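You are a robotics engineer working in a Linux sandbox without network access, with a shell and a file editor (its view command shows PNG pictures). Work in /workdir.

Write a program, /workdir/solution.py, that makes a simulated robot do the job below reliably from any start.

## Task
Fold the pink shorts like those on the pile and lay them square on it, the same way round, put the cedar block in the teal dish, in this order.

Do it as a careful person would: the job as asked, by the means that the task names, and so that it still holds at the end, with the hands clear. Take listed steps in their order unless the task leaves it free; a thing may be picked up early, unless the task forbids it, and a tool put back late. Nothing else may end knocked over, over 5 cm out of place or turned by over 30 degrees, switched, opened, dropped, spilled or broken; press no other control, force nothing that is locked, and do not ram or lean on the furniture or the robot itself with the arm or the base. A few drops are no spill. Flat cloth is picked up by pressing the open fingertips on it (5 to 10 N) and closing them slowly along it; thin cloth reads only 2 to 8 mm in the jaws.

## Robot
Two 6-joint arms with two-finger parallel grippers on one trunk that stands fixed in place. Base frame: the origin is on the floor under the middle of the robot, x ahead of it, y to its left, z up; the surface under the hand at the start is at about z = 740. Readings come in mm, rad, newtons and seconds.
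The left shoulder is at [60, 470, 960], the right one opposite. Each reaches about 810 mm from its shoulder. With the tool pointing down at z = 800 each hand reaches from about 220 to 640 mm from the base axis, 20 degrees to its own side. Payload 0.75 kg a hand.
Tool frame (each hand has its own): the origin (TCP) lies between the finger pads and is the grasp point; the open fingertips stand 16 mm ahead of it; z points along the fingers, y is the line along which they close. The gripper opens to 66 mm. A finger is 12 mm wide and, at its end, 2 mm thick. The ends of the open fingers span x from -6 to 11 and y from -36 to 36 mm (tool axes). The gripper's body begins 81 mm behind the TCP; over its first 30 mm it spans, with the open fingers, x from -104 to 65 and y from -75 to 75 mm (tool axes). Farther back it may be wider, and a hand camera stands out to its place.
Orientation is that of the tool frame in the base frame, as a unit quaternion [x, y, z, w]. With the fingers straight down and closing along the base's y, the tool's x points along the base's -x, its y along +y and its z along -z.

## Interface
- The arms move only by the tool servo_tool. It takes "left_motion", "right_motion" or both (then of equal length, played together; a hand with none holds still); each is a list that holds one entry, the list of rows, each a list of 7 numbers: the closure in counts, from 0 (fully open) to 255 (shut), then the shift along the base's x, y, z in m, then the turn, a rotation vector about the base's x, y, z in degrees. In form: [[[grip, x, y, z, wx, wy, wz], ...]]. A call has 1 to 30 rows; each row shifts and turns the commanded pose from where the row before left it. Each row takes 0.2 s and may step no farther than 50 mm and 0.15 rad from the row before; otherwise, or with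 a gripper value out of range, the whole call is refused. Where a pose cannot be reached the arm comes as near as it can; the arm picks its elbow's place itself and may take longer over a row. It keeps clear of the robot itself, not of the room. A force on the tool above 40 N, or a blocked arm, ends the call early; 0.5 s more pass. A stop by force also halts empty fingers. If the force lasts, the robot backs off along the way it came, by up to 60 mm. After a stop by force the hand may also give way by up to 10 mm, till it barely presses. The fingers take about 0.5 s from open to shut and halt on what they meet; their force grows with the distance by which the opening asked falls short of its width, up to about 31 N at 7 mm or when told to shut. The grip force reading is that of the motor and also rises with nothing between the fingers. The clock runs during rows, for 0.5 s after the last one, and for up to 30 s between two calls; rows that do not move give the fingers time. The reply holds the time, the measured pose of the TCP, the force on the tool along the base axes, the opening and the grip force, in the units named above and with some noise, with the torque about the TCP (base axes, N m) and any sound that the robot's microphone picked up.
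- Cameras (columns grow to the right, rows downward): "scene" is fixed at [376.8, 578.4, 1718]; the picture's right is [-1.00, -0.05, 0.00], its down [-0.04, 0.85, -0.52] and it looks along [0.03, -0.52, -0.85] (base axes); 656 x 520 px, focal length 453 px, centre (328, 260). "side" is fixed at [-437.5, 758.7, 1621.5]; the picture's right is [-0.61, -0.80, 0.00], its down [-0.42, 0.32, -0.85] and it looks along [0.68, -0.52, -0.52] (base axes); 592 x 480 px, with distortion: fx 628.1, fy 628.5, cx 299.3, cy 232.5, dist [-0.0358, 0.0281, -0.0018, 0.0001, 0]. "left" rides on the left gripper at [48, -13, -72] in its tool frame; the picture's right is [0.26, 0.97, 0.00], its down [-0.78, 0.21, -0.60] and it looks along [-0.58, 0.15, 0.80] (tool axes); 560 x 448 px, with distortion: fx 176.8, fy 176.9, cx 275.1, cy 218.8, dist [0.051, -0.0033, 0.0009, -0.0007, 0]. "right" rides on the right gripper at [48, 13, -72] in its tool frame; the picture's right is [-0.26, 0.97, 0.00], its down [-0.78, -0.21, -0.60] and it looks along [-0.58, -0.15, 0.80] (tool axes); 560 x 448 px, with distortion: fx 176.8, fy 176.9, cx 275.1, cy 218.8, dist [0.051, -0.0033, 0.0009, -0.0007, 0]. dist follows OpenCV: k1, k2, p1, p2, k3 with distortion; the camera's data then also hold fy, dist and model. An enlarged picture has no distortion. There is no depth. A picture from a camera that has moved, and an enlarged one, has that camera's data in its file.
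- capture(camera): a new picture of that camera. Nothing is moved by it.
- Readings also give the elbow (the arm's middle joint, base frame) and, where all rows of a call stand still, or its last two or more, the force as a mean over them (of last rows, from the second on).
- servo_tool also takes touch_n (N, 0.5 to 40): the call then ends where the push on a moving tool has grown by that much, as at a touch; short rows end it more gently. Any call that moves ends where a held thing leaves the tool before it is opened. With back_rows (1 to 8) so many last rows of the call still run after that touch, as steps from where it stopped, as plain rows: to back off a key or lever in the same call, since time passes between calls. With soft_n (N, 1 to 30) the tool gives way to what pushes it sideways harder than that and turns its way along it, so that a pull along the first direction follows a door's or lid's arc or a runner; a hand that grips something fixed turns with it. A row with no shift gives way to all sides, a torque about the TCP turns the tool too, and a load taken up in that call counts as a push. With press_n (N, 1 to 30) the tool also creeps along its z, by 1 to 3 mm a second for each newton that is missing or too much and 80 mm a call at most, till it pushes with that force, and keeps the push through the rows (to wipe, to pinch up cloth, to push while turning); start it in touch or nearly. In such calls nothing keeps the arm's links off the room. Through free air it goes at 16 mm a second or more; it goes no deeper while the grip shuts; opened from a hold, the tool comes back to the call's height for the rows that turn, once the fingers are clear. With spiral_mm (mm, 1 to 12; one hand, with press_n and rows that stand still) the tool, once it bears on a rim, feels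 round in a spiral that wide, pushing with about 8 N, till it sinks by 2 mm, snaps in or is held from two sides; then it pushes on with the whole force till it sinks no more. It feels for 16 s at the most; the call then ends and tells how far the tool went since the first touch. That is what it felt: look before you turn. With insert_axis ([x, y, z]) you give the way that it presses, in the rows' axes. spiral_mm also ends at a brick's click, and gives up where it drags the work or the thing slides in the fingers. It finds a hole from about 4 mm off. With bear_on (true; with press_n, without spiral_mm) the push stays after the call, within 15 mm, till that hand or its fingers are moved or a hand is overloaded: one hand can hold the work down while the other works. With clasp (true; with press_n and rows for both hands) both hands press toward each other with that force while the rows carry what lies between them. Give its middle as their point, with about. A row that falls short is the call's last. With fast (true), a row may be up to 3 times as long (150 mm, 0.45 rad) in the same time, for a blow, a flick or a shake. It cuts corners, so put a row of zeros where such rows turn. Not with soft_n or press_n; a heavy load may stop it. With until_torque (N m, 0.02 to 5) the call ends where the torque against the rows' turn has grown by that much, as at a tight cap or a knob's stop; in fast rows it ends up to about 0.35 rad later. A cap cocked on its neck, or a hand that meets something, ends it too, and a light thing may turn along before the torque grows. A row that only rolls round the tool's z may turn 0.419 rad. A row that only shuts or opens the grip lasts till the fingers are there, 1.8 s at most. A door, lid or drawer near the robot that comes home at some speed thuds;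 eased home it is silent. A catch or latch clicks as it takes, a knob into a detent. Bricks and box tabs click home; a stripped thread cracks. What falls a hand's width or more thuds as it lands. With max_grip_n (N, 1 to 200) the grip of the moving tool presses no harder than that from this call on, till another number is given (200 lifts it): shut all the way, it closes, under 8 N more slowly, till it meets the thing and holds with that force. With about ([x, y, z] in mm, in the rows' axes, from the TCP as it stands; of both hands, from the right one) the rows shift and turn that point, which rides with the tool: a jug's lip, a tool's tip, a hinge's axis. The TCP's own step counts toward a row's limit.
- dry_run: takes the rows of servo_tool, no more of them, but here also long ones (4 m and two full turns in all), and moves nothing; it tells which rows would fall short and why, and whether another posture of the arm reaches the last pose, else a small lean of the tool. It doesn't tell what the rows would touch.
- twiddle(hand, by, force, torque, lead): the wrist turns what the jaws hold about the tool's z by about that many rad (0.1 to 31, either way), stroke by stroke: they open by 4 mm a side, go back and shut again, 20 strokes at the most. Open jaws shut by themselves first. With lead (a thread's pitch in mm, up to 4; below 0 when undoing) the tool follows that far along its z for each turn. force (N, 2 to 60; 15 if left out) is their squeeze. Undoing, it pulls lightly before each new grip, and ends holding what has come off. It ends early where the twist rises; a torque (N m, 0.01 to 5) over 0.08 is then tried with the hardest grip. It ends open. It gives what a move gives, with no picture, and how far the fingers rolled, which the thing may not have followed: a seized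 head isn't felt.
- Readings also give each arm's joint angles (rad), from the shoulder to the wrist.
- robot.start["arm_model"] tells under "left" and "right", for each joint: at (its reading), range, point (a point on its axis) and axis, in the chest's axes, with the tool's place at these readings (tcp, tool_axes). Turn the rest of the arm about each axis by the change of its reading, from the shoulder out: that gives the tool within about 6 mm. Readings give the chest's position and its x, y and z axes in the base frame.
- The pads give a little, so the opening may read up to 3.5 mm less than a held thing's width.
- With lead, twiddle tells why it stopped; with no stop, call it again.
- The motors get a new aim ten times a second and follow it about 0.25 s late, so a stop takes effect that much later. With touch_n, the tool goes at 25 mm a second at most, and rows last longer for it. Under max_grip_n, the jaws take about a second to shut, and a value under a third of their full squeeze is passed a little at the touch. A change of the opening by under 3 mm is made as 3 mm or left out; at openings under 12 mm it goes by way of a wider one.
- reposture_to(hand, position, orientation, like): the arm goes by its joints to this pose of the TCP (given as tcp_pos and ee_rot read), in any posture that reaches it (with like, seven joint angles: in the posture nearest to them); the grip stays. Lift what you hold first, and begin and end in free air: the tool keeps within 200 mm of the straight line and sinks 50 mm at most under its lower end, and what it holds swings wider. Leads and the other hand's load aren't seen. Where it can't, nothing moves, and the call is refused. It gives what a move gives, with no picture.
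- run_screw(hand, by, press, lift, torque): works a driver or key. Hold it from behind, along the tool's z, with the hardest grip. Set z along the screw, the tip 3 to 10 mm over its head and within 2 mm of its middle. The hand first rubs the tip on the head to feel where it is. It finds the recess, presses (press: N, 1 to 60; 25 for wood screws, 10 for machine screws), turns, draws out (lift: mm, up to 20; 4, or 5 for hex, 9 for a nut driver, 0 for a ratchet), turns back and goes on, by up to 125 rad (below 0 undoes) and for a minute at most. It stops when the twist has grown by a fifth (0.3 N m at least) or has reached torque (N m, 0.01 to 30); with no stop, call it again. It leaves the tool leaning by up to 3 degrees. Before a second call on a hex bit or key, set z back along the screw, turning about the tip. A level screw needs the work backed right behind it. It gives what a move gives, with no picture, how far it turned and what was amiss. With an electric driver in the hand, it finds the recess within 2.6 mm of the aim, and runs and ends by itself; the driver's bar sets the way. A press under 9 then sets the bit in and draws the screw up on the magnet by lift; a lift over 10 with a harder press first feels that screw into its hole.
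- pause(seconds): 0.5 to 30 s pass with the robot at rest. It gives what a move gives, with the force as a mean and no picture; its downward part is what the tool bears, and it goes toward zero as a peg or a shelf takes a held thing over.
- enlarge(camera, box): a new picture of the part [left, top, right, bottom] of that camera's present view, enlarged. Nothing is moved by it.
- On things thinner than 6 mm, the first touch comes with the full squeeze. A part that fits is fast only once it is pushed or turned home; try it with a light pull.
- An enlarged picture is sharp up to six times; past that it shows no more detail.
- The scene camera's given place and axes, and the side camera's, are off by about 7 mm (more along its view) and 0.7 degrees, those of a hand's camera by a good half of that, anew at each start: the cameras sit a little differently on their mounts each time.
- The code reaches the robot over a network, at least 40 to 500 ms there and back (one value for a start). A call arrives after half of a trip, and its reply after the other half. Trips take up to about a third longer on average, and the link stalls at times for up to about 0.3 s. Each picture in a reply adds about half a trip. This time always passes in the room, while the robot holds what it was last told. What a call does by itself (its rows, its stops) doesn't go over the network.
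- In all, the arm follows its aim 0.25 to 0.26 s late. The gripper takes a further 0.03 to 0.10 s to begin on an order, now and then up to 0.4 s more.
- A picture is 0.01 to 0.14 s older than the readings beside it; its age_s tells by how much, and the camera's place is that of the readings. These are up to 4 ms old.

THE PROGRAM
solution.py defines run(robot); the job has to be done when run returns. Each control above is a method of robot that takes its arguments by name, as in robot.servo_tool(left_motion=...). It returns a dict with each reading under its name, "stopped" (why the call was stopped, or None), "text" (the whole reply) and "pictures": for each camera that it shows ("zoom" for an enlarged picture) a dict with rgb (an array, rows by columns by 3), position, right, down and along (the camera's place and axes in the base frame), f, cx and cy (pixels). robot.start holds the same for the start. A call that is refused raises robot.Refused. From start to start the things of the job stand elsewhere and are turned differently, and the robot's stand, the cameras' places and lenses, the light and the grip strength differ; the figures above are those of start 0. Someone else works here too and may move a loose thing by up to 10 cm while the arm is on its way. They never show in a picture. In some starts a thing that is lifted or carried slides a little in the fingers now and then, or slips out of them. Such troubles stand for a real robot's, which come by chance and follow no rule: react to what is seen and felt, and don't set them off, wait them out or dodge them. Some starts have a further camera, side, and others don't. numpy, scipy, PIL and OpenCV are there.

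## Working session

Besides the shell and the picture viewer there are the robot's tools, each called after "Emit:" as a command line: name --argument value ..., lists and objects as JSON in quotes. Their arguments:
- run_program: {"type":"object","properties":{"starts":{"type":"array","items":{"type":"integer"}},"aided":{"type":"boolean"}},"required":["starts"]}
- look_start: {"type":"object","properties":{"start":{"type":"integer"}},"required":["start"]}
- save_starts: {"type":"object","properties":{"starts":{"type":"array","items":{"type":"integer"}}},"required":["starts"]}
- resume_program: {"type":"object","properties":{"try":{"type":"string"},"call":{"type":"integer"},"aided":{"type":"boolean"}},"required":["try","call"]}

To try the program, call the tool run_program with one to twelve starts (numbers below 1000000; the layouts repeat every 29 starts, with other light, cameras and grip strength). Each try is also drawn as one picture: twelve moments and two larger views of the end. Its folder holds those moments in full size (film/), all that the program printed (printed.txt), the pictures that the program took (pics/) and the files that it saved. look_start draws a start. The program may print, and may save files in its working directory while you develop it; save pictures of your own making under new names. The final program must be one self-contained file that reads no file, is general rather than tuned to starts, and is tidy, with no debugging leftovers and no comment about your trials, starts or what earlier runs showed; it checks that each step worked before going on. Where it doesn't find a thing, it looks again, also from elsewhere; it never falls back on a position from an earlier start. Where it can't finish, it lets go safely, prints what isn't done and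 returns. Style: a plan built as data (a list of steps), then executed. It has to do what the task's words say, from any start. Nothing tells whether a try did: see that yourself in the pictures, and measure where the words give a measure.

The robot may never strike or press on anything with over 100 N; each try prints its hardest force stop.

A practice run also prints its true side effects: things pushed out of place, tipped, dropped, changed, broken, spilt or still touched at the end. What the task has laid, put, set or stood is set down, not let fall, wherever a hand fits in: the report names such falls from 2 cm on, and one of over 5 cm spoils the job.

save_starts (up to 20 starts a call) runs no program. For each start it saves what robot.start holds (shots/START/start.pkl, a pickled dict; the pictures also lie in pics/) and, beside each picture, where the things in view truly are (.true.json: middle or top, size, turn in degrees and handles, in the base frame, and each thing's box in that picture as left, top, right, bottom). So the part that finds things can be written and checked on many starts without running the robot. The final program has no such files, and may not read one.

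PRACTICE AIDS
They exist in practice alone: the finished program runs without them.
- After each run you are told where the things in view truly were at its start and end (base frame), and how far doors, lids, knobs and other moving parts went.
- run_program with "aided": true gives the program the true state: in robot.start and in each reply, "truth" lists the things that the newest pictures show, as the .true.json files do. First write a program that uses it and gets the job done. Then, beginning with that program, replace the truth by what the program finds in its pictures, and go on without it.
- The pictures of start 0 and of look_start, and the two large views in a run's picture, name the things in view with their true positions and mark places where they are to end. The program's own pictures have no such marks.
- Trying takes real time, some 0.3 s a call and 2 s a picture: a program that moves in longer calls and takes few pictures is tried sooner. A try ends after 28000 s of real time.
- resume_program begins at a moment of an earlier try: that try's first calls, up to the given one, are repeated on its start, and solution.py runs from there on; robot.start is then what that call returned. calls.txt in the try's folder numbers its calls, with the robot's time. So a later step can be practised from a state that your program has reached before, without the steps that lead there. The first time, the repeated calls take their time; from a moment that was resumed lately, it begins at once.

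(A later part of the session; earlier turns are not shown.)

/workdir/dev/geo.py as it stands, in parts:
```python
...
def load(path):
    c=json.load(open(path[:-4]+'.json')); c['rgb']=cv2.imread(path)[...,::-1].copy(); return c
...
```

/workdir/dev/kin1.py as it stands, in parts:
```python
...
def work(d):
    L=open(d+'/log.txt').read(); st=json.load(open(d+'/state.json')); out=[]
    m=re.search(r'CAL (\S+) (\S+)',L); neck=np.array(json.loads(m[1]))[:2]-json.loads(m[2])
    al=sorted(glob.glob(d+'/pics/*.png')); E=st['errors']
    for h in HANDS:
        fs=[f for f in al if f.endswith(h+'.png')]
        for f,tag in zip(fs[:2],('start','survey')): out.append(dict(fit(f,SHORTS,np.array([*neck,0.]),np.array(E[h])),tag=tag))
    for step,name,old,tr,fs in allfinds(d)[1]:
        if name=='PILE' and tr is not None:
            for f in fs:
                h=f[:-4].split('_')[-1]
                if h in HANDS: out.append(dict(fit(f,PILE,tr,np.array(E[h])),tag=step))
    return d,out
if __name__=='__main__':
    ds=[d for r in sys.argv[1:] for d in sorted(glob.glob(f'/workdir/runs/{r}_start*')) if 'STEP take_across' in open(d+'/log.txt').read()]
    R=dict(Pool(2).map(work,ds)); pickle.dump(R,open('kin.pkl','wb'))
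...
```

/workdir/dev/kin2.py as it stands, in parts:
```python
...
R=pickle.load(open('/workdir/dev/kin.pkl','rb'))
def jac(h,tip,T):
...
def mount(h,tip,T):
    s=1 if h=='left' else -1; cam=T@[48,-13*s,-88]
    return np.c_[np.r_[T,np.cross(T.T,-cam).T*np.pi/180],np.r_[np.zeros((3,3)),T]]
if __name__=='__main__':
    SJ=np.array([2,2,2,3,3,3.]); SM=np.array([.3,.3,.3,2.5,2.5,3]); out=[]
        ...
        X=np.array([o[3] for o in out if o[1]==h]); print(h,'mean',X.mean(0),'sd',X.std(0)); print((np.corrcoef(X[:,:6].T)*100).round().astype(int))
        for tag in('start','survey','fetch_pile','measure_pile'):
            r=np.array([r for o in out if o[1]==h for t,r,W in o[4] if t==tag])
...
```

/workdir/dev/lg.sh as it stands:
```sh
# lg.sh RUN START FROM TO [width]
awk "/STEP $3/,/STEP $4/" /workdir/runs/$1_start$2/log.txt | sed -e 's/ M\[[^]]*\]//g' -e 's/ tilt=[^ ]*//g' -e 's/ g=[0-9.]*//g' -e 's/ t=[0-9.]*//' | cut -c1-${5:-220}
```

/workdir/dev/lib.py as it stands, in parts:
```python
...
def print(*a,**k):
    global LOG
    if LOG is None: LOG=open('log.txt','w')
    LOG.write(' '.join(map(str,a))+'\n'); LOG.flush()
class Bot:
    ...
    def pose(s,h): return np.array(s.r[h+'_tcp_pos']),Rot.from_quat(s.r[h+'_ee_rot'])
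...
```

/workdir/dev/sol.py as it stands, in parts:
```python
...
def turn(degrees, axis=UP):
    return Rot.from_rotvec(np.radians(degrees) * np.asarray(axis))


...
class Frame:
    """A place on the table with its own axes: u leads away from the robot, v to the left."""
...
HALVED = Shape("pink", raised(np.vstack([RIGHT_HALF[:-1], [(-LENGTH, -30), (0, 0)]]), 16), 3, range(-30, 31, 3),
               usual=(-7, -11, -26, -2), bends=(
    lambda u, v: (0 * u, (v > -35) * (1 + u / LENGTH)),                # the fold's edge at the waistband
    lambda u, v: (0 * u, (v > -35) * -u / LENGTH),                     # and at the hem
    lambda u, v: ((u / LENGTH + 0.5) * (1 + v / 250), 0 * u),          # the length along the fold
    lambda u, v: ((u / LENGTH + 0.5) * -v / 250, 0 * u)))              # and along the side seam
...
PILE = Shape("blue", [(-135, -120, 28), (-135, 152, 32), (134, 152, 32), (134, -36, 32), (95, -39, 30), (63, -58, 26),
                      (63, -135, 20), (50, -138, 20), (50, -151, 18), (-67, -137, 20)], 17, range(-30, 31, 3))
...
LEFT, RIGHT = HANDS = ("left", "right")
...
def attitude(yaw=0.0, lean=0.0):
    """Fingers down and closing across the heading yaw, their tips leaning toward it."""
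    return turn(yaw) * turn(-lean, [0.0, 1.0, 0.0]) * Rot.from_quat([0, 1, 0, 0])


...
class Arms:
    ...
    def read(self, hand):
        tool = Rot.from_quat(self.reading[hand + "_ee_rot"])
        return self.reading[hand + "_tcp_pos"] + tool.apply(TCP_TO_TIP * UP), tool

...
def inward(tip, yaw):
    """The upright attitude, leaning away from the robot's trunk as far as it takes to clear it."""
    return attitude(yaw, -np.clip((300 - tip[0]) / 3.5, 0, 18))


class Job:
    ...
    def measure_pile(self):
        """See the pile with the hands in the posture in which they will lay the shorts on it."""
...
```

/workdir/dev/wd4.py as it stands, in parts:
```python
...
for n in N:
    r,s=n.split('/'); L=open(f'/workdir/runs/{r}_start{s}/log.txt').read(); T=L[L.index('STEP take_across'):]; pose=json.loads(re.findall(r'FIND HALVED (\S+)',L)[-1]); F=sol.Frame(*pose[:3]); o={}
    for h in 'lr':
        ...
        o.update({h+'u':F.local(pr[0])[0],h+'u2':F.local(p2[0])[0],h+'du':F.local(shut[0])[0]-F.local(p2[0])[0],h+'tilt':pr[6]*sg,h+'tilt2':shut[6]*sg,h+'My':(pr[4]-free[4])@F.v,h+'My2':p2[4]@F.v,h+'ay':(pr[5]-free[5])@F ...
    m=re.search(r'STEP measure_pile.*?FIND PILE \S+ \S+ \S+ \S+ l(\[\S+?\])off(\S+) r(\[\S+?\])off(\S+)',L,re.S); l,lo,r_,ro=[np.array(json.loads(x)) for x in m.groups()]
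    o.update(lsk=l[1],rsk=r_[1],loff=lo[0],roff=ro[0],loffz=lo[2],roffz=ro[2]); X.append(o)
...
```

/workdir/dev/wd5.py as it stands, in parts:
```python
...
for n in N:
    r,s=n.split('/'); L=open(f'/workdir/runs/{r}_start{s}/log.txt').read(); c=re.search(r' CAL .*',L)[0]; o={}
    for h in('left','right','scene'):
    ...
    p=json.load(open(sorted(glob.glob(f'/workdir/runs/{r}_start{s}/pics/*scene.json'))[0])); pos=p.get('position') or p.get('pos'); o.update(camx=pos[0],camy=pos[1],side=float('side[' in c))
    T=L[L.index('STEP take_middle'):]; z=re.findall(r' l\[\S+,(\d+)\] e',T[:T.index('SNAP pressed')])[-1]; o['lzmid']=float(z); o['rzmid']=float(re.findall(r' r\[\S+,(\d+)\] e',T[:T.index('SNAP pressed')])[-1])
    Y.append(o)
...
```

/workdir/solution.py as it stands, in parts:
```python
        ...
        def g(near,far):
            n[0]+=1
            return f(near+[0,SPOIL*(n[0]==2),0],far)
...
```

```bash
cd /workdir/dev; cat > kin3.py <<'E'
import io,contextlib
with contextlib.redirect_stdout(io.StringIO()):
    from wd5 import *
from kin2 import *
SJ=np.array([2,2,2,3,3,3.]); SM=np.array([.3,.3,.3,2.5,2.5,3])
def solve(O,h,tags):
    H=np.diag(np.r_[SJ,SM]**-2.); b=np.zeros(12)
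    for o in O:
        if o['h']==h and o['share']>.3 and o['tag'] in tags:
            J=np.c_[jac(h,o['tip'],o['T'])[0],mount(h,o['tip'],o['T'])]; W=np.linalg.inv(np.linalg.inv(o['info']+np.diag(np.repeat([4.,15.],3)**-2.))+np.diag(np.repeat([.3,1.5],3)**2)); H+=J.T@W@J; b+=J.T@W@o['e']
    return np.linalg.solve(H,b)[:6]
for tags in(('survey',),('start','survey','fetch_pile','measure_pile')):
  Z=[]
  for i,n in enumerate(N):
    r,s=n.split('/'); d=f'/workdir/runs/{r}_start{s}'; L=open(d+'/log.txt').read(); T=L[L.index('STEP take_across'):]; pose=json.loads(re.findall(r'FIND HALVED (\S+)',L)[-1]); F=Frame(pose[0],pose[1],pose[2]+D['slant'][i]); o={}
    m=re.search(r'STEP measure_pile.*?FIND PILE \S+ \S+ \S+ \S+ l(\[\S+?\])off(\S+) r(\[\S+?\])off(\S+)',L,re.S); E=json.load(open(d+'/state.json'))['errors']; used={'left':np.array(E['left'])+json.loads(m[1]),'right':np.array(E['right'])+json.loads(m[3])}
    for h,tool in((LEFT,attitude(F.yaw-90,36)),(RIGHT,attitude(F.yaw+90,8))):
        tip=np.array(json.loads(re.findall(rf' {h[0]}(\[\S+\]) e',T[:T.index('SNAP pressed')])[-1]),float); e=jac(h,tip,tool.as_matrix())[0]@solve(R[d],h,tags); k=h[0]
        o.update({k+'pz':e[5],k+'ptilt':(e[:3]-used[h][:3])@F.v,k+'pu':(e[3:]-used[h][3:]*[1,1,0])@F.u,k+'pv':(e[3:]-used[h][3:]*[1,1,0])@F.v,k+'pyaw':(e-used[h])[2],k+'proll':(e[:3]-used[h][:3])@F.u})
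    Z.append(o)
  for k in Z[0]: D[k]=np.array([z[k] for z in Z]); print(f'{k:6} {D[k].mean():6.1f} sd {D[k].std():4.1f} y {C(y,D[k]):5} z {C(D[k[0]+"z"],D[k]):5} gS {C(D["gS"],D[k]):5} gW-gH {C(D["gW"]-D["gH"],D[k]):5} zS {C(D["zS"],D[k]):5}')
  for k in 'lr': print(k,'true z',(D[k+'z']+D[k+'pz']).mean().round(1),(D[k+'z']+D[k+'pz']).std().round(1),D[k+'z'].std().round(1))
  D['tang']=D['angp']-np.degrees((D['lpu']-D['rpu'])/D['span'])
  pool=list(Z[0])+'tang slant fe0 fe1 Hv Sv'.split()
  for n in(1,2,3,4): print(*min(fit(k) for k in itertools.combinations(pool,n)))
  print(fit(('lptilt','rptilt','tang','Hv','fe0')))
E
python3 kin3.py 033 037 038 039
```

```text
lpz       4.2 sd  6.1 y  0.58 z -0.59 gS  0.47 gW-gH  0.05 zS  0.32
lptilt   -1.1 sd  0.9 y  -0.5 z  0.77 gS -0.36 gW-gH -0.03 zS -0.16
lpu       7.8 sd  5.9 y  0.48 z -0.39 gS  0.48 gW-gH -0.22 zS  0.51
lpv      -0.3 sd  5.9 y -0.18 z  0.17 gS -0.01 gW-gH   0.0 zS  -0.0
lpyaw     0.7 sd  1.4 y  0.48 z -0.71 gS  0.62 gW-gH   0.1 zS  0.44
lproll   -1.1 sd  1.6 y  0.04 z  0.19 gS  0.33 gW-gH -0.21 zS  0.38
rpz      -0.8 sd  5.4 y  0.45 z -0.28 gS  0.34 gW-gH   0.1 zS  0.09
rptilt   -0.2 sd  0.6 y  0.21 z -0.25 gS  0.18 gW-gH  0.15 zS -0.07
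rpu       7.0 sd  4.2 y -0.11 z -0.23 gS -0.09 gW-gH  -0.2 zS  0.02
rpv      -2.9 sd  5.9 y -0.04 z  0.19 gS -0.05 gW-gH -0.04 zS -0.27
rpyaw     0.0 sd  1.1 y  -0.3 z  0.35 gS -0.14 gW-gH  0.14 zS -0.19
rproll   -0.2 sd  1.1 y -0.41 z  0.73 gS -0.27 gW-gH -0.28 zS -0.37
l true z 751.2 5.0 4.4
r true z 744.5 5.3 2.6
11.1 ('lpz',) [-5.66, 1.25]
10.1 ('lpz', 'fe0') [-2.57, 1.22, 0.36]
9.4 ('lpz', 'lptilt', 'rpyaw') [-9.77, 1.09, -4.52, -4.16]
9.1 ('lpz', 'lptilt', 'lproll', 'rpyaw') [-9.02, 1.12, -5.58, 1.94, -3.83]
(np.float64(11.4), ('lptilt', 'rptilt', 'tang', 'Hv', 'fe0'), [-123.06, -4.54, 0.83, -1.4, -0.37, 0.25])
lpz       7.1 sd  4.6 y  0.64 z -0.78 gS  0.65 gW-gH   0.0 zS  0.41
lptilt   -1.1 sd  0.9 y -0.53 z  0.78 gS -0.39 gW-gH  0.02 zS -0.19
lpu       3.9 sd  5.3 y  0.51 z -0.48 gS   0.5 gW-gH -0.29 zS  0.47
lpv      -0.1 sd  4.0 y  0.08 z  0.17 gS  0.19 gW-gH  0.07 zS  0.22
lpyaw     0.6 sd  1.5 y  0.53 z -0.73 gS   0.7 gW-gH   0.1 zS  0.46
lproll   -0.9 sd  1.7 y  0.09 z  0.21 gS  0.33 gW-gH -0.19 zS  0.42
rpz       3.4 sd  4.9 y  0.46 z -0.32 gS  0.34 gW-gH  0.04 zS  0.02
rptilt   -0.5 sd  0.7 y  0.14 z -0.47 gS   0.2 gW-gH  0.45 zS -0.04
rpu       2.5 sd  4.0 y -0.16 z -0.03 gS  0.02 gW-gH  0.12 zS  0.11
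rpv       0.0 sd  5.1 y  0.05 z   0.1 gS -0.05 gW-gH -0.09 zS -0.34
rpyaw     0.1 sd  0.8 y -0.29 z   0.6 gS  0.01 gW-gH  0.01 zS -0.21
rproll   -0.2 sd  0.9 y -0.43 z  0.76 gS -0.27 gW-gH -0.14 zS -0.45
l true z 754.1 3.0 4.4
r true z 748.6 4.8 2.6
10.4 ('lpz',) [-13.36, 1.81]
9.4 ('lpz', 'rpyaw') [-13.59, 1.96, -6.05]
8.9 ('lpz', 'lpv', 'rpyaw') [-15.02, 2.16, 0.83, -5.52]
8.6 ('lpyaw', 'rpz', 'rpyaw', 'slant') [-25.8, 7.16, 0.94, -12.13, -6.56]
(np.float64(11.0), ('lptilt', 'rptilt', 'tang', 'Hv', 'fe0'), [-131.91, -5.21, -0.49, -1.46, -0.39, 0.3])
```

```bash
cd /workdir/dev; cat > kin4.py <<'E'
import io,contextlib
with contextlib.redirect_stdout(io.StringIO()):
    from wd5 import *
from kin2 import *
G=[]
for i,n in enumerate(N):
    r,s=n.split('/'); d=f'/workdir/runs/{r}_start{s}'; L=open(d+'/log.txt').read(); T=L[L.index('STEP take_across'):]; pose=json.loads(re.findall(r'FIND HALVED (\S+)',L)[-1]); F=Frame(pose[0],pose[1],pose[2]+D['slant'][i]); g=dict(F=F)
    m=re.search(r'STEP measure_pile.*?FIND PILE (\S+) \S+ \S+ \S+ l(\[\S+?\])off(\S+) r(\[\S+?\])off(\S+)',L,re.S); E=json.load(open(d+'/state.json'))['errors']; M=L[L.index('STEP take_middle'):]; Cn=L[L.index('STEP centre_shorts'):]; Jn=L[L.index('STEP join_legs'):]
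    last=lambda T,h,end:np.array(json.loads(re.findall(rf' {h[0]}(\[\S+\]) e',T[:T.index(end)])[-1]),float)
    for h,tool,k,mid in((LEFT,attitude(F.yaw-90,36),2,turn(-8)*attitude(5,42)),(RIGHT,attitude(F.yaw+90,8),4,attitude(5,-5))):
        sv=np.array([330,210 if h==LEFT else -210,1060.]); tip=last(T,h,'SNAP pressed'); t2=last(M,h,'SNAP pressed')
        t3=np.array(json.loads(re.findall(rf'press:.* {h[0]}(\[\S+\]) e',Cn[:Cn.index('STEP join')])[-1]),float); t4=np.array(json.loads(re.findall(rf'press:.* {h[0]}(\[\S+\]) e',Jn[:Jn.index('STEP take_middle')])[-1]),float)
        g[h]=dict(cal=np.array(E[h]),used=np.array(E[h])+json.loads(m[k]),Js=jac(h,sv,attitude().as_matrix())[0],Jc=jac(h,tip,tool.as_matrix())[0],z=[tip[2],t2[2],t3[2],t4[2]],Jz=[jac(h,t,a.as_matrix())[0][5] for t,a in((tip,tool),(t2,mid),(t3,inward(t3,0)),(t4,inward(t4,5)))])
    G.append(g)
def prior(h,nom,small):
    J=jac(h,np.array(nom,float)*[1,1 if h==LEFT else -1,1],attitude().as_matrix())[0][3:]; B=np.r_[-np.linalg.solve(J[:,:3],J[:,3:]),np.eye(3)]
    return B@B.T*2.3**2+np.eye(6)*small**2
def est(g,h,P):
    J=g[h]['Js']; return P@J.T@np.linalg.solve(J@P@J.T+np.diag(np.repeat([.6,5],3)**2),g[h]['cal'])
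def zres(nom,small):
    o=[]
    for h in HANDS:
        P=prior(h,nom,small); o.append(np.array([g[h]['z']+np.array(g[h]['Jz'])@est(g,h,P) for g in G]))
    return np.array(o)
if __name__=='__main__':
    print('raw',[np.std([g[h]['z'] for g in G],0) for h in HANDS])
    S=sorted(((zres((x,yy,z),.1).std(1)**2).mean()**.5,x,yy,z) for x in(250,330,400,470) for yy in(100,200,300,470) for z in(740,820,900,1000,1060))
    print(*S[:6],sep='\n'); nom=S[0][1:]; Z=zres(nom,.1); print(Z.mean(1),Z.std(1))
    for h in HANDS:
        P=prior(h,nom,.1); e=np.array([g[h]['Jc']@est(g,h,P)-g[h]['used']*[1,1,1,1,1,0] for g in G]); u=np.array([g['F'].u for g in G]); v=np.array([g['F'].v for g in G]); k=h[0]
        for name,val in dict(pz=e[:,5],ptilt=(e[:,:3]*v).sum(1),pu=(e[:,3:]*u).sum(1),pv=(e[:,3:]*v).sum(1),pyaw=e[:,2]).items():
            D[k+name]=val; print(f'{k+name:6} {val.mean():6.1f} sd {val.std():4.1f} y {C(y,val):5} gS {C(D["gS"],val):5} gW-gH {C(D["gW"]-D["gH"],val):5} zS {C(D["zS"],val):5}')
    D['tang']=D['angp']-np.degrees((D['lpu']-D['rpu'])/D['span']); print('tang',D['tang'].mean(),D['tang'].std())
    for ks in(('tang',),('tang','fe0'),('tang','fe0','Hv'),('tang','fe0','lptilt','rptilt'),('lpu','rpu','lptilt','rptilt','fe0','angp')): print(fit(ks))
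E
python3 kin4.py 032 033 037 038 039
```

```text
raw [array([4.6, 3.7, 1. , 2. ]), array([2.6, 3.8, 0.8, 2.4])]
(np.float64(1.956992029640932), 250, 100, 740)
(np.float64(1.9570550623062917), 470, 470, 740)
(np.float64(1.9572376325540928), 400, 200, 740)
(np.float64(1.9576457920892385), 470, 300, 740)
(np.float64(1.9583227259472291), 330, 200, 740)
(np.float64(1.9584530377655418), 400, 300, 740)
[[749.9 748.3 742.7 742.9]
 [744.9 742.9 742.5 742.6]] [[1.6 2.5 0.9 1.2]
 [2.  3.2 0.8 2.1]]
lpz       2.8 sd  3.4 y  0.61 gS  0.51 gW-gH  0.12 zS  0.31
lptilt   -0.4 sd  1.0 y -0.54 gS -0.43 gW-gH -0.09 zS  -0.3
lpu       4.5 sd  6.3 y  0.59 gS  0.46 gW-gH -0.03 zS   0.5
lpv      -6.2 sd  7.1 y -0.01 gS  0.22 gW-gH -0.18 zS  0.26
lpyaw     0.2 sd  1.8 y  0.45 gS   0.6 gW-gH -0.02 zS  0.48
rpz      -0.1 sd  0.9 y  0.44 gS  0.34 gW-gH -0.12 zS  0.17
rptilt   -0.2 sd  0.6 y   0.2 gS  0.15 gW-gH  0.01 zS -0.07
rpu       1.7 sd  2.9 y -0.09 gS  -0.1 gW-gH -0.29 zS -0.04
rpv      -0.5 sd  3.1 y -0.03 gS -0.09 gW-gH   0.2 zS  -0.2
rpyaw     0.2 sd  0.7 y -0.36 gS  -0.1 gW-gH  0.12 zS  -0.3
tang -3.4299336021804243 2.7301599609634164
(np.float64(12.4), ('tang',), [-7.77, -2.02])
(np.float64(11.0), ('tang', 'fe0'), [-4.88, -2.13, 0.48])
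(np.float64(10.5), ('tang', 'fe0', 'Hv'), [-128.42, -2.07, 0.46, -0.39])
(np.float64(10.4), ('tang', 'fe0', 'lptilt', 'rptilt'), [-5.1, -1.66, 0.33, -3.72, 4.84])
(np.float64(10.8), ('lpu', 'rpu', 'lptilt', 'rptilt', 'fe0', 'angp'), [-5.41, 0.92, -0.39, -2.48, 5.26, 0.26, -1.1])
```

```bash
cd /workdir; bash dev/lg.sh 039 218 see_cross_line let_go 260 | cut -c1-250 | head -48; grep -A1 "retreat\|gaps" runs/039_start{44,218,9,223}/log.txt | grep "retreat\|gaps"
```

```text
STEP see_cross_line W=461
72 travel:414 l[338,419,1024] e[-2,-1,4] F[-1,0,0] w=65.9 a[-0.8,0.1,0.1] r[342,-421,1021] e[2,-1,1] F[8,2,3] w=65.9 a[0.1,1.0,0.4] 
73 travel:414 l[213,597,919] e[-2,-3,9] F[0,1,4] w=65.9 a[-1.0,-0.1,0.0] r[210,-676,912] e[-5,4,2] F[-4,4,-1] w=65.9 a[1.2,0.2,0.2] 
 FIND HALVED [698.0,183.2,-7.0,-10.4,-41.9,-43.9,4.8]  0.83 0.8
75 travel:414 l[337,419,1024] e[-3,-1,4] F[-7,1,-4] w=65.9 a[-1.1,0.2,0.2] r[336,-419,1021] e[-4,1,1] F[-7,-1,-4] w=65.9 a[0.5,0.2,0.3] 
STEP measure_pile W=469
76 measure_pile:810 l[366,-49,927] e[-2,3,-3] F[-7,10,-1] w=65.9 a[0.5,1.1,-0.4] r[393,-304,931] e[-5,-4,1] F[-8,-5,0] w=65.9 a[-0.2,1.7,0.1] 
 FIND PILE [392.7,-248.3,7.2] err[0.7,-11.3,0.2] 0.9 0.99 l[0.2,-0.2,-1.2,-2.5,-0.2,2.4]off[-2,0,0] r[1.1,-0.2,-1.4,-4.5,2.1,1.2]off[-3,-5,2]
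STEP take_across W=478
80 press:438 l[429,118,762] e[-2,0,1] F[-2,2,4] w=65.9 a[0.1,1.8,-0.6] r[401,-27,752] e[-5,-5,-2] F[-9,-11,4] w=65.9 a[-0.4,1.6,0.3] 
81 press:442 l[430,116,748] e[-1,-1,9] F[-7,7,13] w=65.5 a[-0.5,1.0,-1.1] r[408,-18,742] e[-1,0,10] F[-10,-13,15] w=65.5 a[0.4,1.0,-0.3] 
 SNAP pressed 83 [[207,-92,763],[200,-92,741],[651,15,741],[676,-10,748]] [670,174,743] 777.0
84 pinch:457 l[434,116,747] e[2,-2,9] F[-1,2,9] w=35.5 a[-0.8,0.7,-0.3] r[413,-19,742] e[4,-1,10] F[-6,-10,12] w=35.1 a[0.5,0.3,-0.2] 
85 pinch:458 l[428,119,769] e[-4,2,-10] F[10,-6,-9] w=34.3 a[0.7,2.1,-0.3] r[406,-26,753] e[-3,-8,-19] F[14,18,-7] w=37.1 a[-1.4,1.9,-0.1] 
86 pinch:459 l[427,119,769] e[-5,2,-9] F[10,-6,-9] w=65.9 a[0.7,2.3,-0.5] r[405,-26,754] e[-4,-8,-18] F[8,10,-7] w=65.9 a[-1.5,2.0,-0.1] 
87 pinch:460 l[429,116,748] e[-3,-1,9] F[-7,6,13] w=65.5 a[-0.8,0.9,-0.8] r[411,-19,742] e[1,-1,10] F[0,1,14] w=65.9 a[0.3,0.6,-0.5] 
88 pinch:461 l[433,116,748] e[1,-2,9] F[-3,2,10] w=9.0 a[-0.7,1.5,0.4] r[412,-18,742] e[3,0,10] F[-8,-12,12] w=8.2 a[0.7,0.3,0.0] 
 SNAP shut 90 [[228,-59,765],[206,-85,741],[642,10,742],[652,-9,759]] [654,183,750] 782.0
91 take_across:839 l[424,115,775] e[-6,1,-10] F[8,-6,-9] w=7.0 a[0.6,2.5,-0.5] r[400,-21,766] e[-7,-6,-19] F[5,9,-6] w=8.2 a[-1.4,2.1,0.3] 
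 SNAP test2 93 [[220,-73,764],[203,-83,741],[631,9,741],[640,-8,755]] [641,185,752] 806.0
STEP raise_across W=623
94 raise_across:855 l[430,113,1030] e[0,-1,-16] F[2,-2,-7] w=6.6 a[1.2,3.4,-0.6] r[405,-14,1024] e[-2,1,-22] F[3,4,-6] w=8.2 a[-2.1,2.7,0.6] 
STEP lay_on_pile W=655
95 lay_on_pile:908 l[530,-169,1005] e[2,-2,-12] F[-7,9,6] w=6.6 a[1.9,1.8,-0.6] r[555,-295,1014] e[-6,1,-3] F[-5,-1,2] w=7.8 a[-0.3,1.9,0.5] 
 SNAP hang2 97 [[522,-351,822],[553,-377,789],[567,-233,779],[610,-252,787]] [606,-98,800] 1028.0
 RESULT hang2 HR,HL,WL,WR,S [[254,-287,50],[282,-317,17],[313,-176,7],[354,-200,15],[368,-47,28]] 256.0 C[[366,-42],[290,-42],[250,-302],[311,-312]] pile [392,-237] 7.0
98 lay_on_pile:910 l[318,-192,802] e[14,3,8] F[3,-2,7] w=6.6 a[-0.5,-0.0,0.0] r[337,-322,800] e[1,2,6] F[0,-1,1] w=7.4 a[0.4,0.3,0.2] 
 n: dragged 12;
 n: off [36 39 -4 -3 14 27 35]
 n: o 38 -12 3.0;
101 lay_on_pile:921 l[310,-192,800] e[20,5,6] F[2,3,6] w=7.0 a[-0.8,-0.1,0.0] r[321,-325,797] e[-2,1,3] F[9,6,-6] w=7.4 a[-0.1,1.4,0.3] 
 n: off [ 28  23  -4 -16 -10  20  24  26]
 n: o 29 -12 -0.5;
103 lay_on_pile:921 l[302,-195,799] e[25,4,5] F[9,-17,6] w=7.0 a[-0.8,-0.2,0.1] r[308,-327,797] e[-1,1,3] F[9,6,-4] w=7.8 a[-0.0,1.2,0.1] 
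 n: off [ 20   9  -4 -18 -16  20  19  18]
 n: o 20 -12 -1.9;
105 lay_on_pile:921 l[288,-197,799] e[25,4,5] F[9,-17,5] w=7.0 a[-0.6,-0.2,0.1] r[294,-329,797] e[-1,1,3] F[8,6,-4] w=7.4 a[-0.1,1.3,0.1] 
 n: off [  5  -5  -4 -19 -18  20   7   6]
 n: o 7 -13 -1.9;
107 lay_on_pile:921 l[281,-198,799] e[27,4,5] F[8,-18,4] w=7.0 a[-0.6,-0.3,0.3] r[289,-330,796] e[-2,0,2] F[7,6,-4] w=7.4 a[-0.1,1.3,0.1] 
 n: off [ -1 -10  -4 -19 -17  20   1   0]
 n: o 1 -13 -1.7;
 n: pulled [39. 18.] left [ 1. -8.] aside -13;
 SNAP laid2 109 [[454,-396,742],[495,-408,752],[520,-261,773],[527,-280,789]] [501,-87,787] 821.0
 RESULT laid2 HR,HL,WL,WR,S [[191,-327,-30],[230,-345,-20],[278,-204,1],[282,-224,17],[286,-29,15]] 49.0 C[[286,-29],[55,-36],[31,-302],[230,-345]] pile [376,-238] 9.0
110 take_back:929 l[482,-182,982] e[2,-9,-70] F[0,-2,0] w=6.2 a[5.0,3.3,-1.1] r[490,-305,1037] e[2,0,-15] F[-2,-1,3] w=7.0 a[-1.5,2.7,0.8] !! stopped in row 16 (left hand): the force on the tool passed its limit at 40 N (t
111 lay_on_pile:908 l[515,-152,1021] e[2,2,4] F[-4,5,3] w=6.2 a[0.4,0.1,0.0] r[537,-282,1014] e[-3,1,-3] F[-8,-4,-1] w=7.0 a[0.3,0.6,-0.0] 
 SNAP hang2 113 [[523,-298,817],[573,-230,751],[603,-129,783],[583,-223,793]] [579,-70,812] 1034.0
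runs/039_start44/log.txt: n: gaps [29.5 31. ];
runs/039_start44/log.txt: n: retreat [185  27];
runs/039_start44/log.txt: n: gaps [-18.5 -18.5];
runs/039_start44/log.txt: n: retreat [88 47];
runs/039_start218/log.txt: n: gaps [29.5 29.5];
runs/039_start218/log.txt: n: retreat [100  73];
runs/039_start9/log.txt: n: gaps [28.  29.5];
runs/039_start9/log.txt: n: retreat [63 77];
runs/039_start223/log.txt: n: gaps [31. 31.];
runs/039_start223/log.txt: n: retreat [67 83];
```

```bash
cd /workdir; python3 dev/mv.py scene 4 400 039 test,hang,halved,pressed,test2,hang2,laid2,end 218 44
```

```text
(no output)
```

View /workdir/dev/v.png

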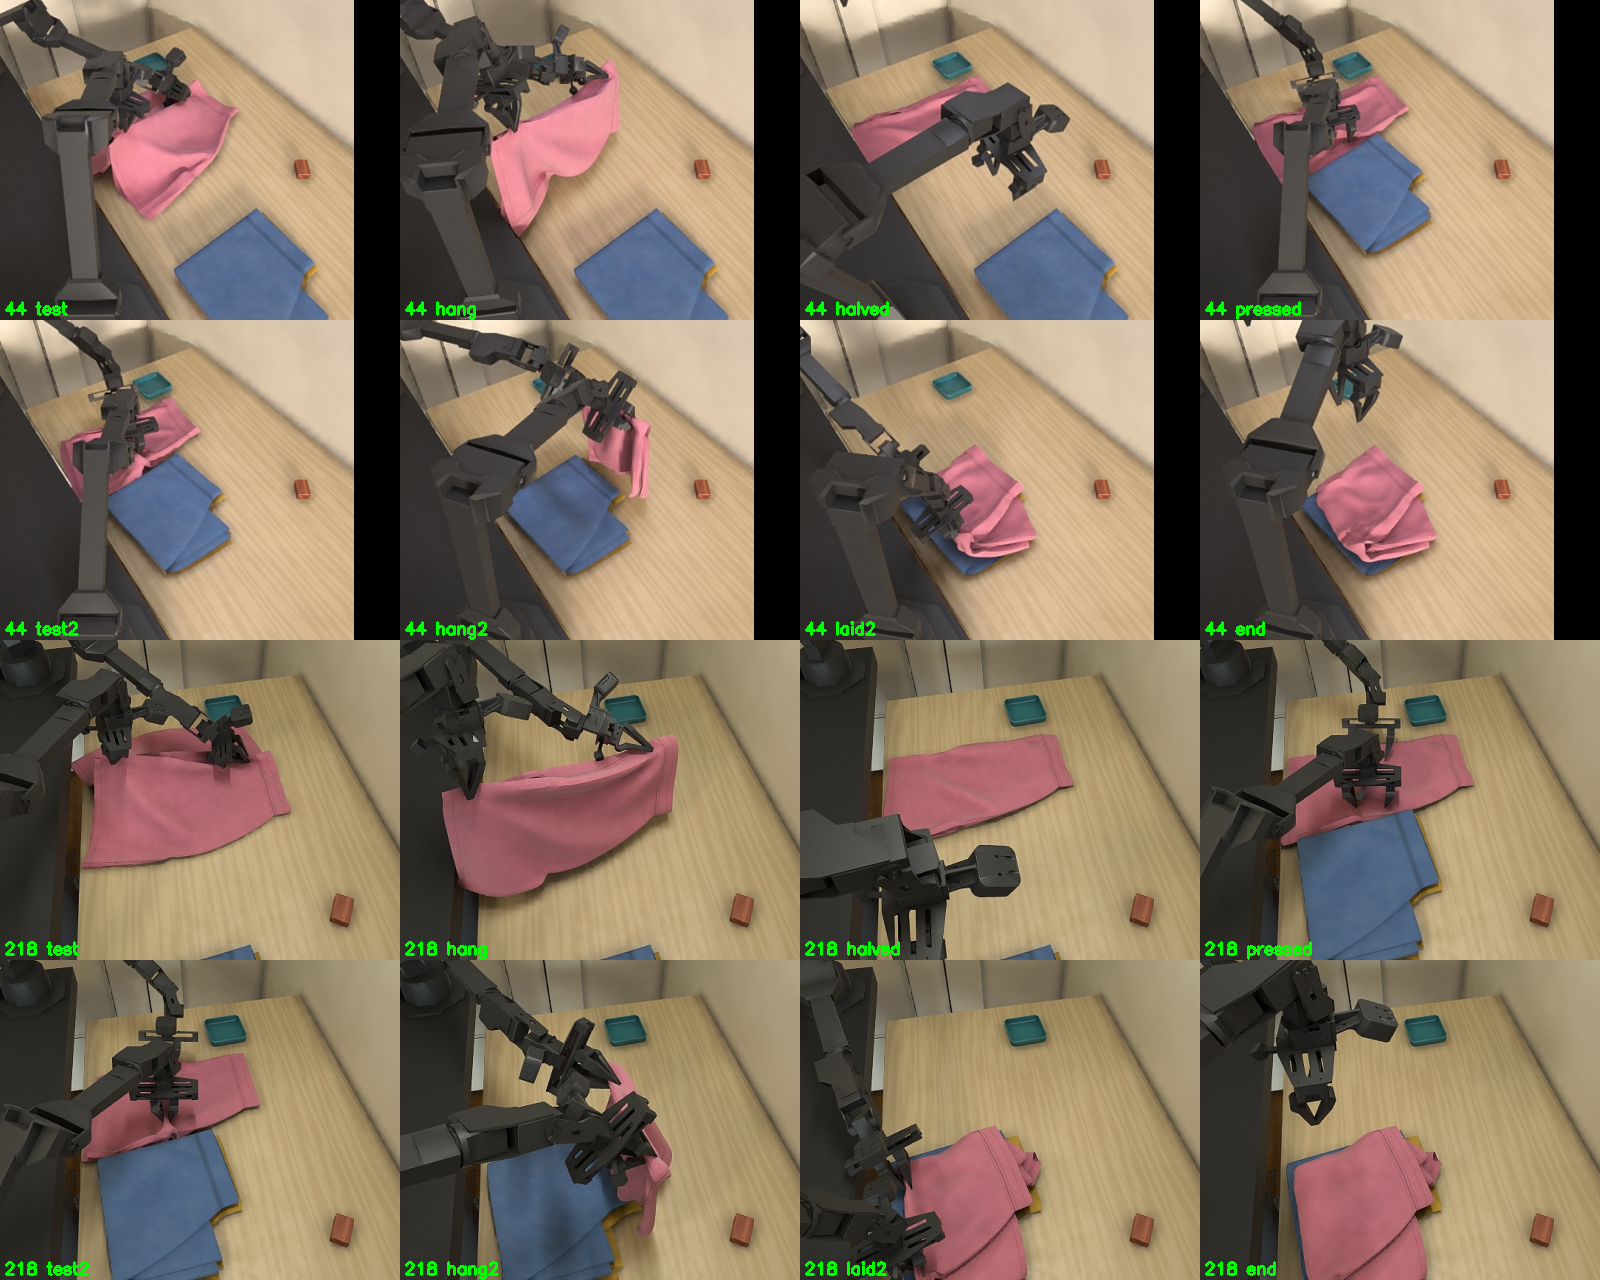

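```bash
cd /workdir/dev; wc -l p0.py p1.py p2.py p3.py; cat p0.py p1.py
```

```text
    5 p0.py
  113 p1.py
  403 p2.py
  615 p3.py
 1136 total
"""Fold the pink shorts, lay them on the pile, then put the cedar block in the teal dish.

The shorts are folded in half along their middle line and then across. Neither hand reaches both the shorts and the
pile, so the pile is slid in front of the robot to take them, and is slid back to its place afterwards.
"""
import re
from dataclasses import dataclass
from itertools import compress

import cv2
import numpy as np
from scipy.ndimage import map_coordinates
from scipy.optimize import least_squares
from scipy.spatial.transform import Rotation as Rot

TABLE = 740.0
UP = np.array([0.0, 0.0, 1.0])


def turn(degrees, axis=UP):
    return Rot.from_rotvec(np.radians(degrees) * np.asarray(axis))


def heading(vector):
    return float(np.degrees(np.arctan2(vector[1], vector[0])))


def at_height(point, z):
    return np.array([point[0], point[1], z], float)


@dataclass
class Frame:
    """A place on the table with its own axes: u leads away from the robot, v to the left."""
    x: float
    y: float
    yaw: float

    @property
    def u(self):
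        return turn(self.yaw).apply([1.0, 0.0, 0.0])

    @property
    def v(self):
        return turn(self.yaw).apply([0.0, 1.0, 0.0])

    def at(self, u, v, z=TABLE):
        return np.array([self.x, self.y, z]) + np.multiply.outer(u, self.u) + np.multiply.outer(v, self.v)

    def local(self, point):
        return (np.asarray(point)[..., :2] - [self.x, self.y]) @ np.array([self.u[:2], self.v[:2]]).T


# ---------------------------------------------------------------- pictures

# Hues are (log red/green, log blue/green), taken against that of the bare table.
WOOD_HUE = np.array([0.13, -0.27])
HUES = {"table": (0.0, 0.0), "pink": (0.35, 0.35), "blue": (-0.32, 0.47), "teal": (-0.62, 0.26),
        "cedar": (0.37, 0.0), "yellow": (0.12, -0.6), "robot": (-0.12, 0.25)}
LABEL = {name: index for index, name in enumerate(HUES)}


class Picture:
    """A picture with every pixel sorted by hue, and the camera that took it.

    A camera's error is a turn about the pivot (a rotation vector in degrees) and a shift in mm, in the base's axes.
    """

    def __init__(self, camera, data, error, pivot=None):
        self.camera = camera
        self.place = np.array(data["position"], float)
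        self.pivot = self.place if pivot is None else pivot
        self.axes = np.array([data["right"], data["down"], data["along"]], float).T
        self.focus = np.array([data["f"], data.get("fy", data["f"])])
        self.centre = np.array([data["cx"], data["cy"]])
        self.lens = data.get("dist", [0.0] * 5)
        self.error = np.array(error, float)
        self.tones = np.log(cv2.GaussianBlur(data["rgb"].astype(np.float32), (0, 0), 0.8) + 8)
        self.labels = self.sort_pixels()

    def pixels(self, points, error=None):
        error = self.error if error is None else error
        undone = (points - self.pivot - error[3:]) @ Rot.from_rotvec(error[:3], degrees=True).as_matrix()
        local = (undone + self.pivot - self.place) @ self.axes
        x, y = np.moveaxis(local[..., :2] / np.maximum(local[..., 2:], 1.0), -1, 0)
        k1, k2, p1, p2, k3 = self.lens
        r2 = np.minimum(x * x + y * y, 5.0)
        gain = 1 + r2 * (k1 + r2 * (k2 + r2 * k3))
        bent = [x * gain + 2 * p1 * x * y + p2 * (r2 + 2 * x * x), y * gain + p1 * (r2 + 2 * y * y) + 2 * p2 * x * y]
        return np.stack(bent, -1) * self.focus + self.centre

    @staticmethod
    def sample(image, pixels, outside):
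        return map_coordinates(image, [pixels[..., 1], pixels[..., 0]], order=0, cval=outside)

    def labels_at(self, pixels):
        return self.sample(self.labels, pixels, LABEL["robot"])

    def sort_pixels(self):
        red, green, blue = np.moveaxis(self.tones, -1, 0)
        hue = np.stack([red - green, blue - green], -1)
        x, y = np.mgrid[200:800:8, -560:560:8]
        top = self.pixels(np.stack([x, y, np.full_like(x, TABLE)], -1).reshape(-1, 3))
        seen = np.stack([self.sample(plane, top, np.nan) for plane in (hue[..., 0], hue[..., 1], green)], -1)
        wood = np.append(WOOD_HUE, np.log(170.0))
        for _ in range(3):
            like = (np.linalg.norm(seen[:, :2] - wood[:2], axis=1) < 0.15) & (seen[:, 2] > wood[2] - 0.6)
            if like.sum() > 50:
                wood = np.median(seen[like], axis=0)
        apart = np.linalg.norm(hue[..., None, :] - wood[:2] - np.array(list(HUES.values())), axis=-1)
        labels = apart.argmin(-1).astype(np.uint8)
        dim = np.isin(labels, (LABEL["table"], LABEL["yellow"])) & (green < wood[2] - 0.62)
        labels[dim | (np.max([red, green, blue], axis=0) < wood[2] - 1.35)] = LABEL["robot"]
        return labels


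# ---------------------------------------------------------------- finding things
```

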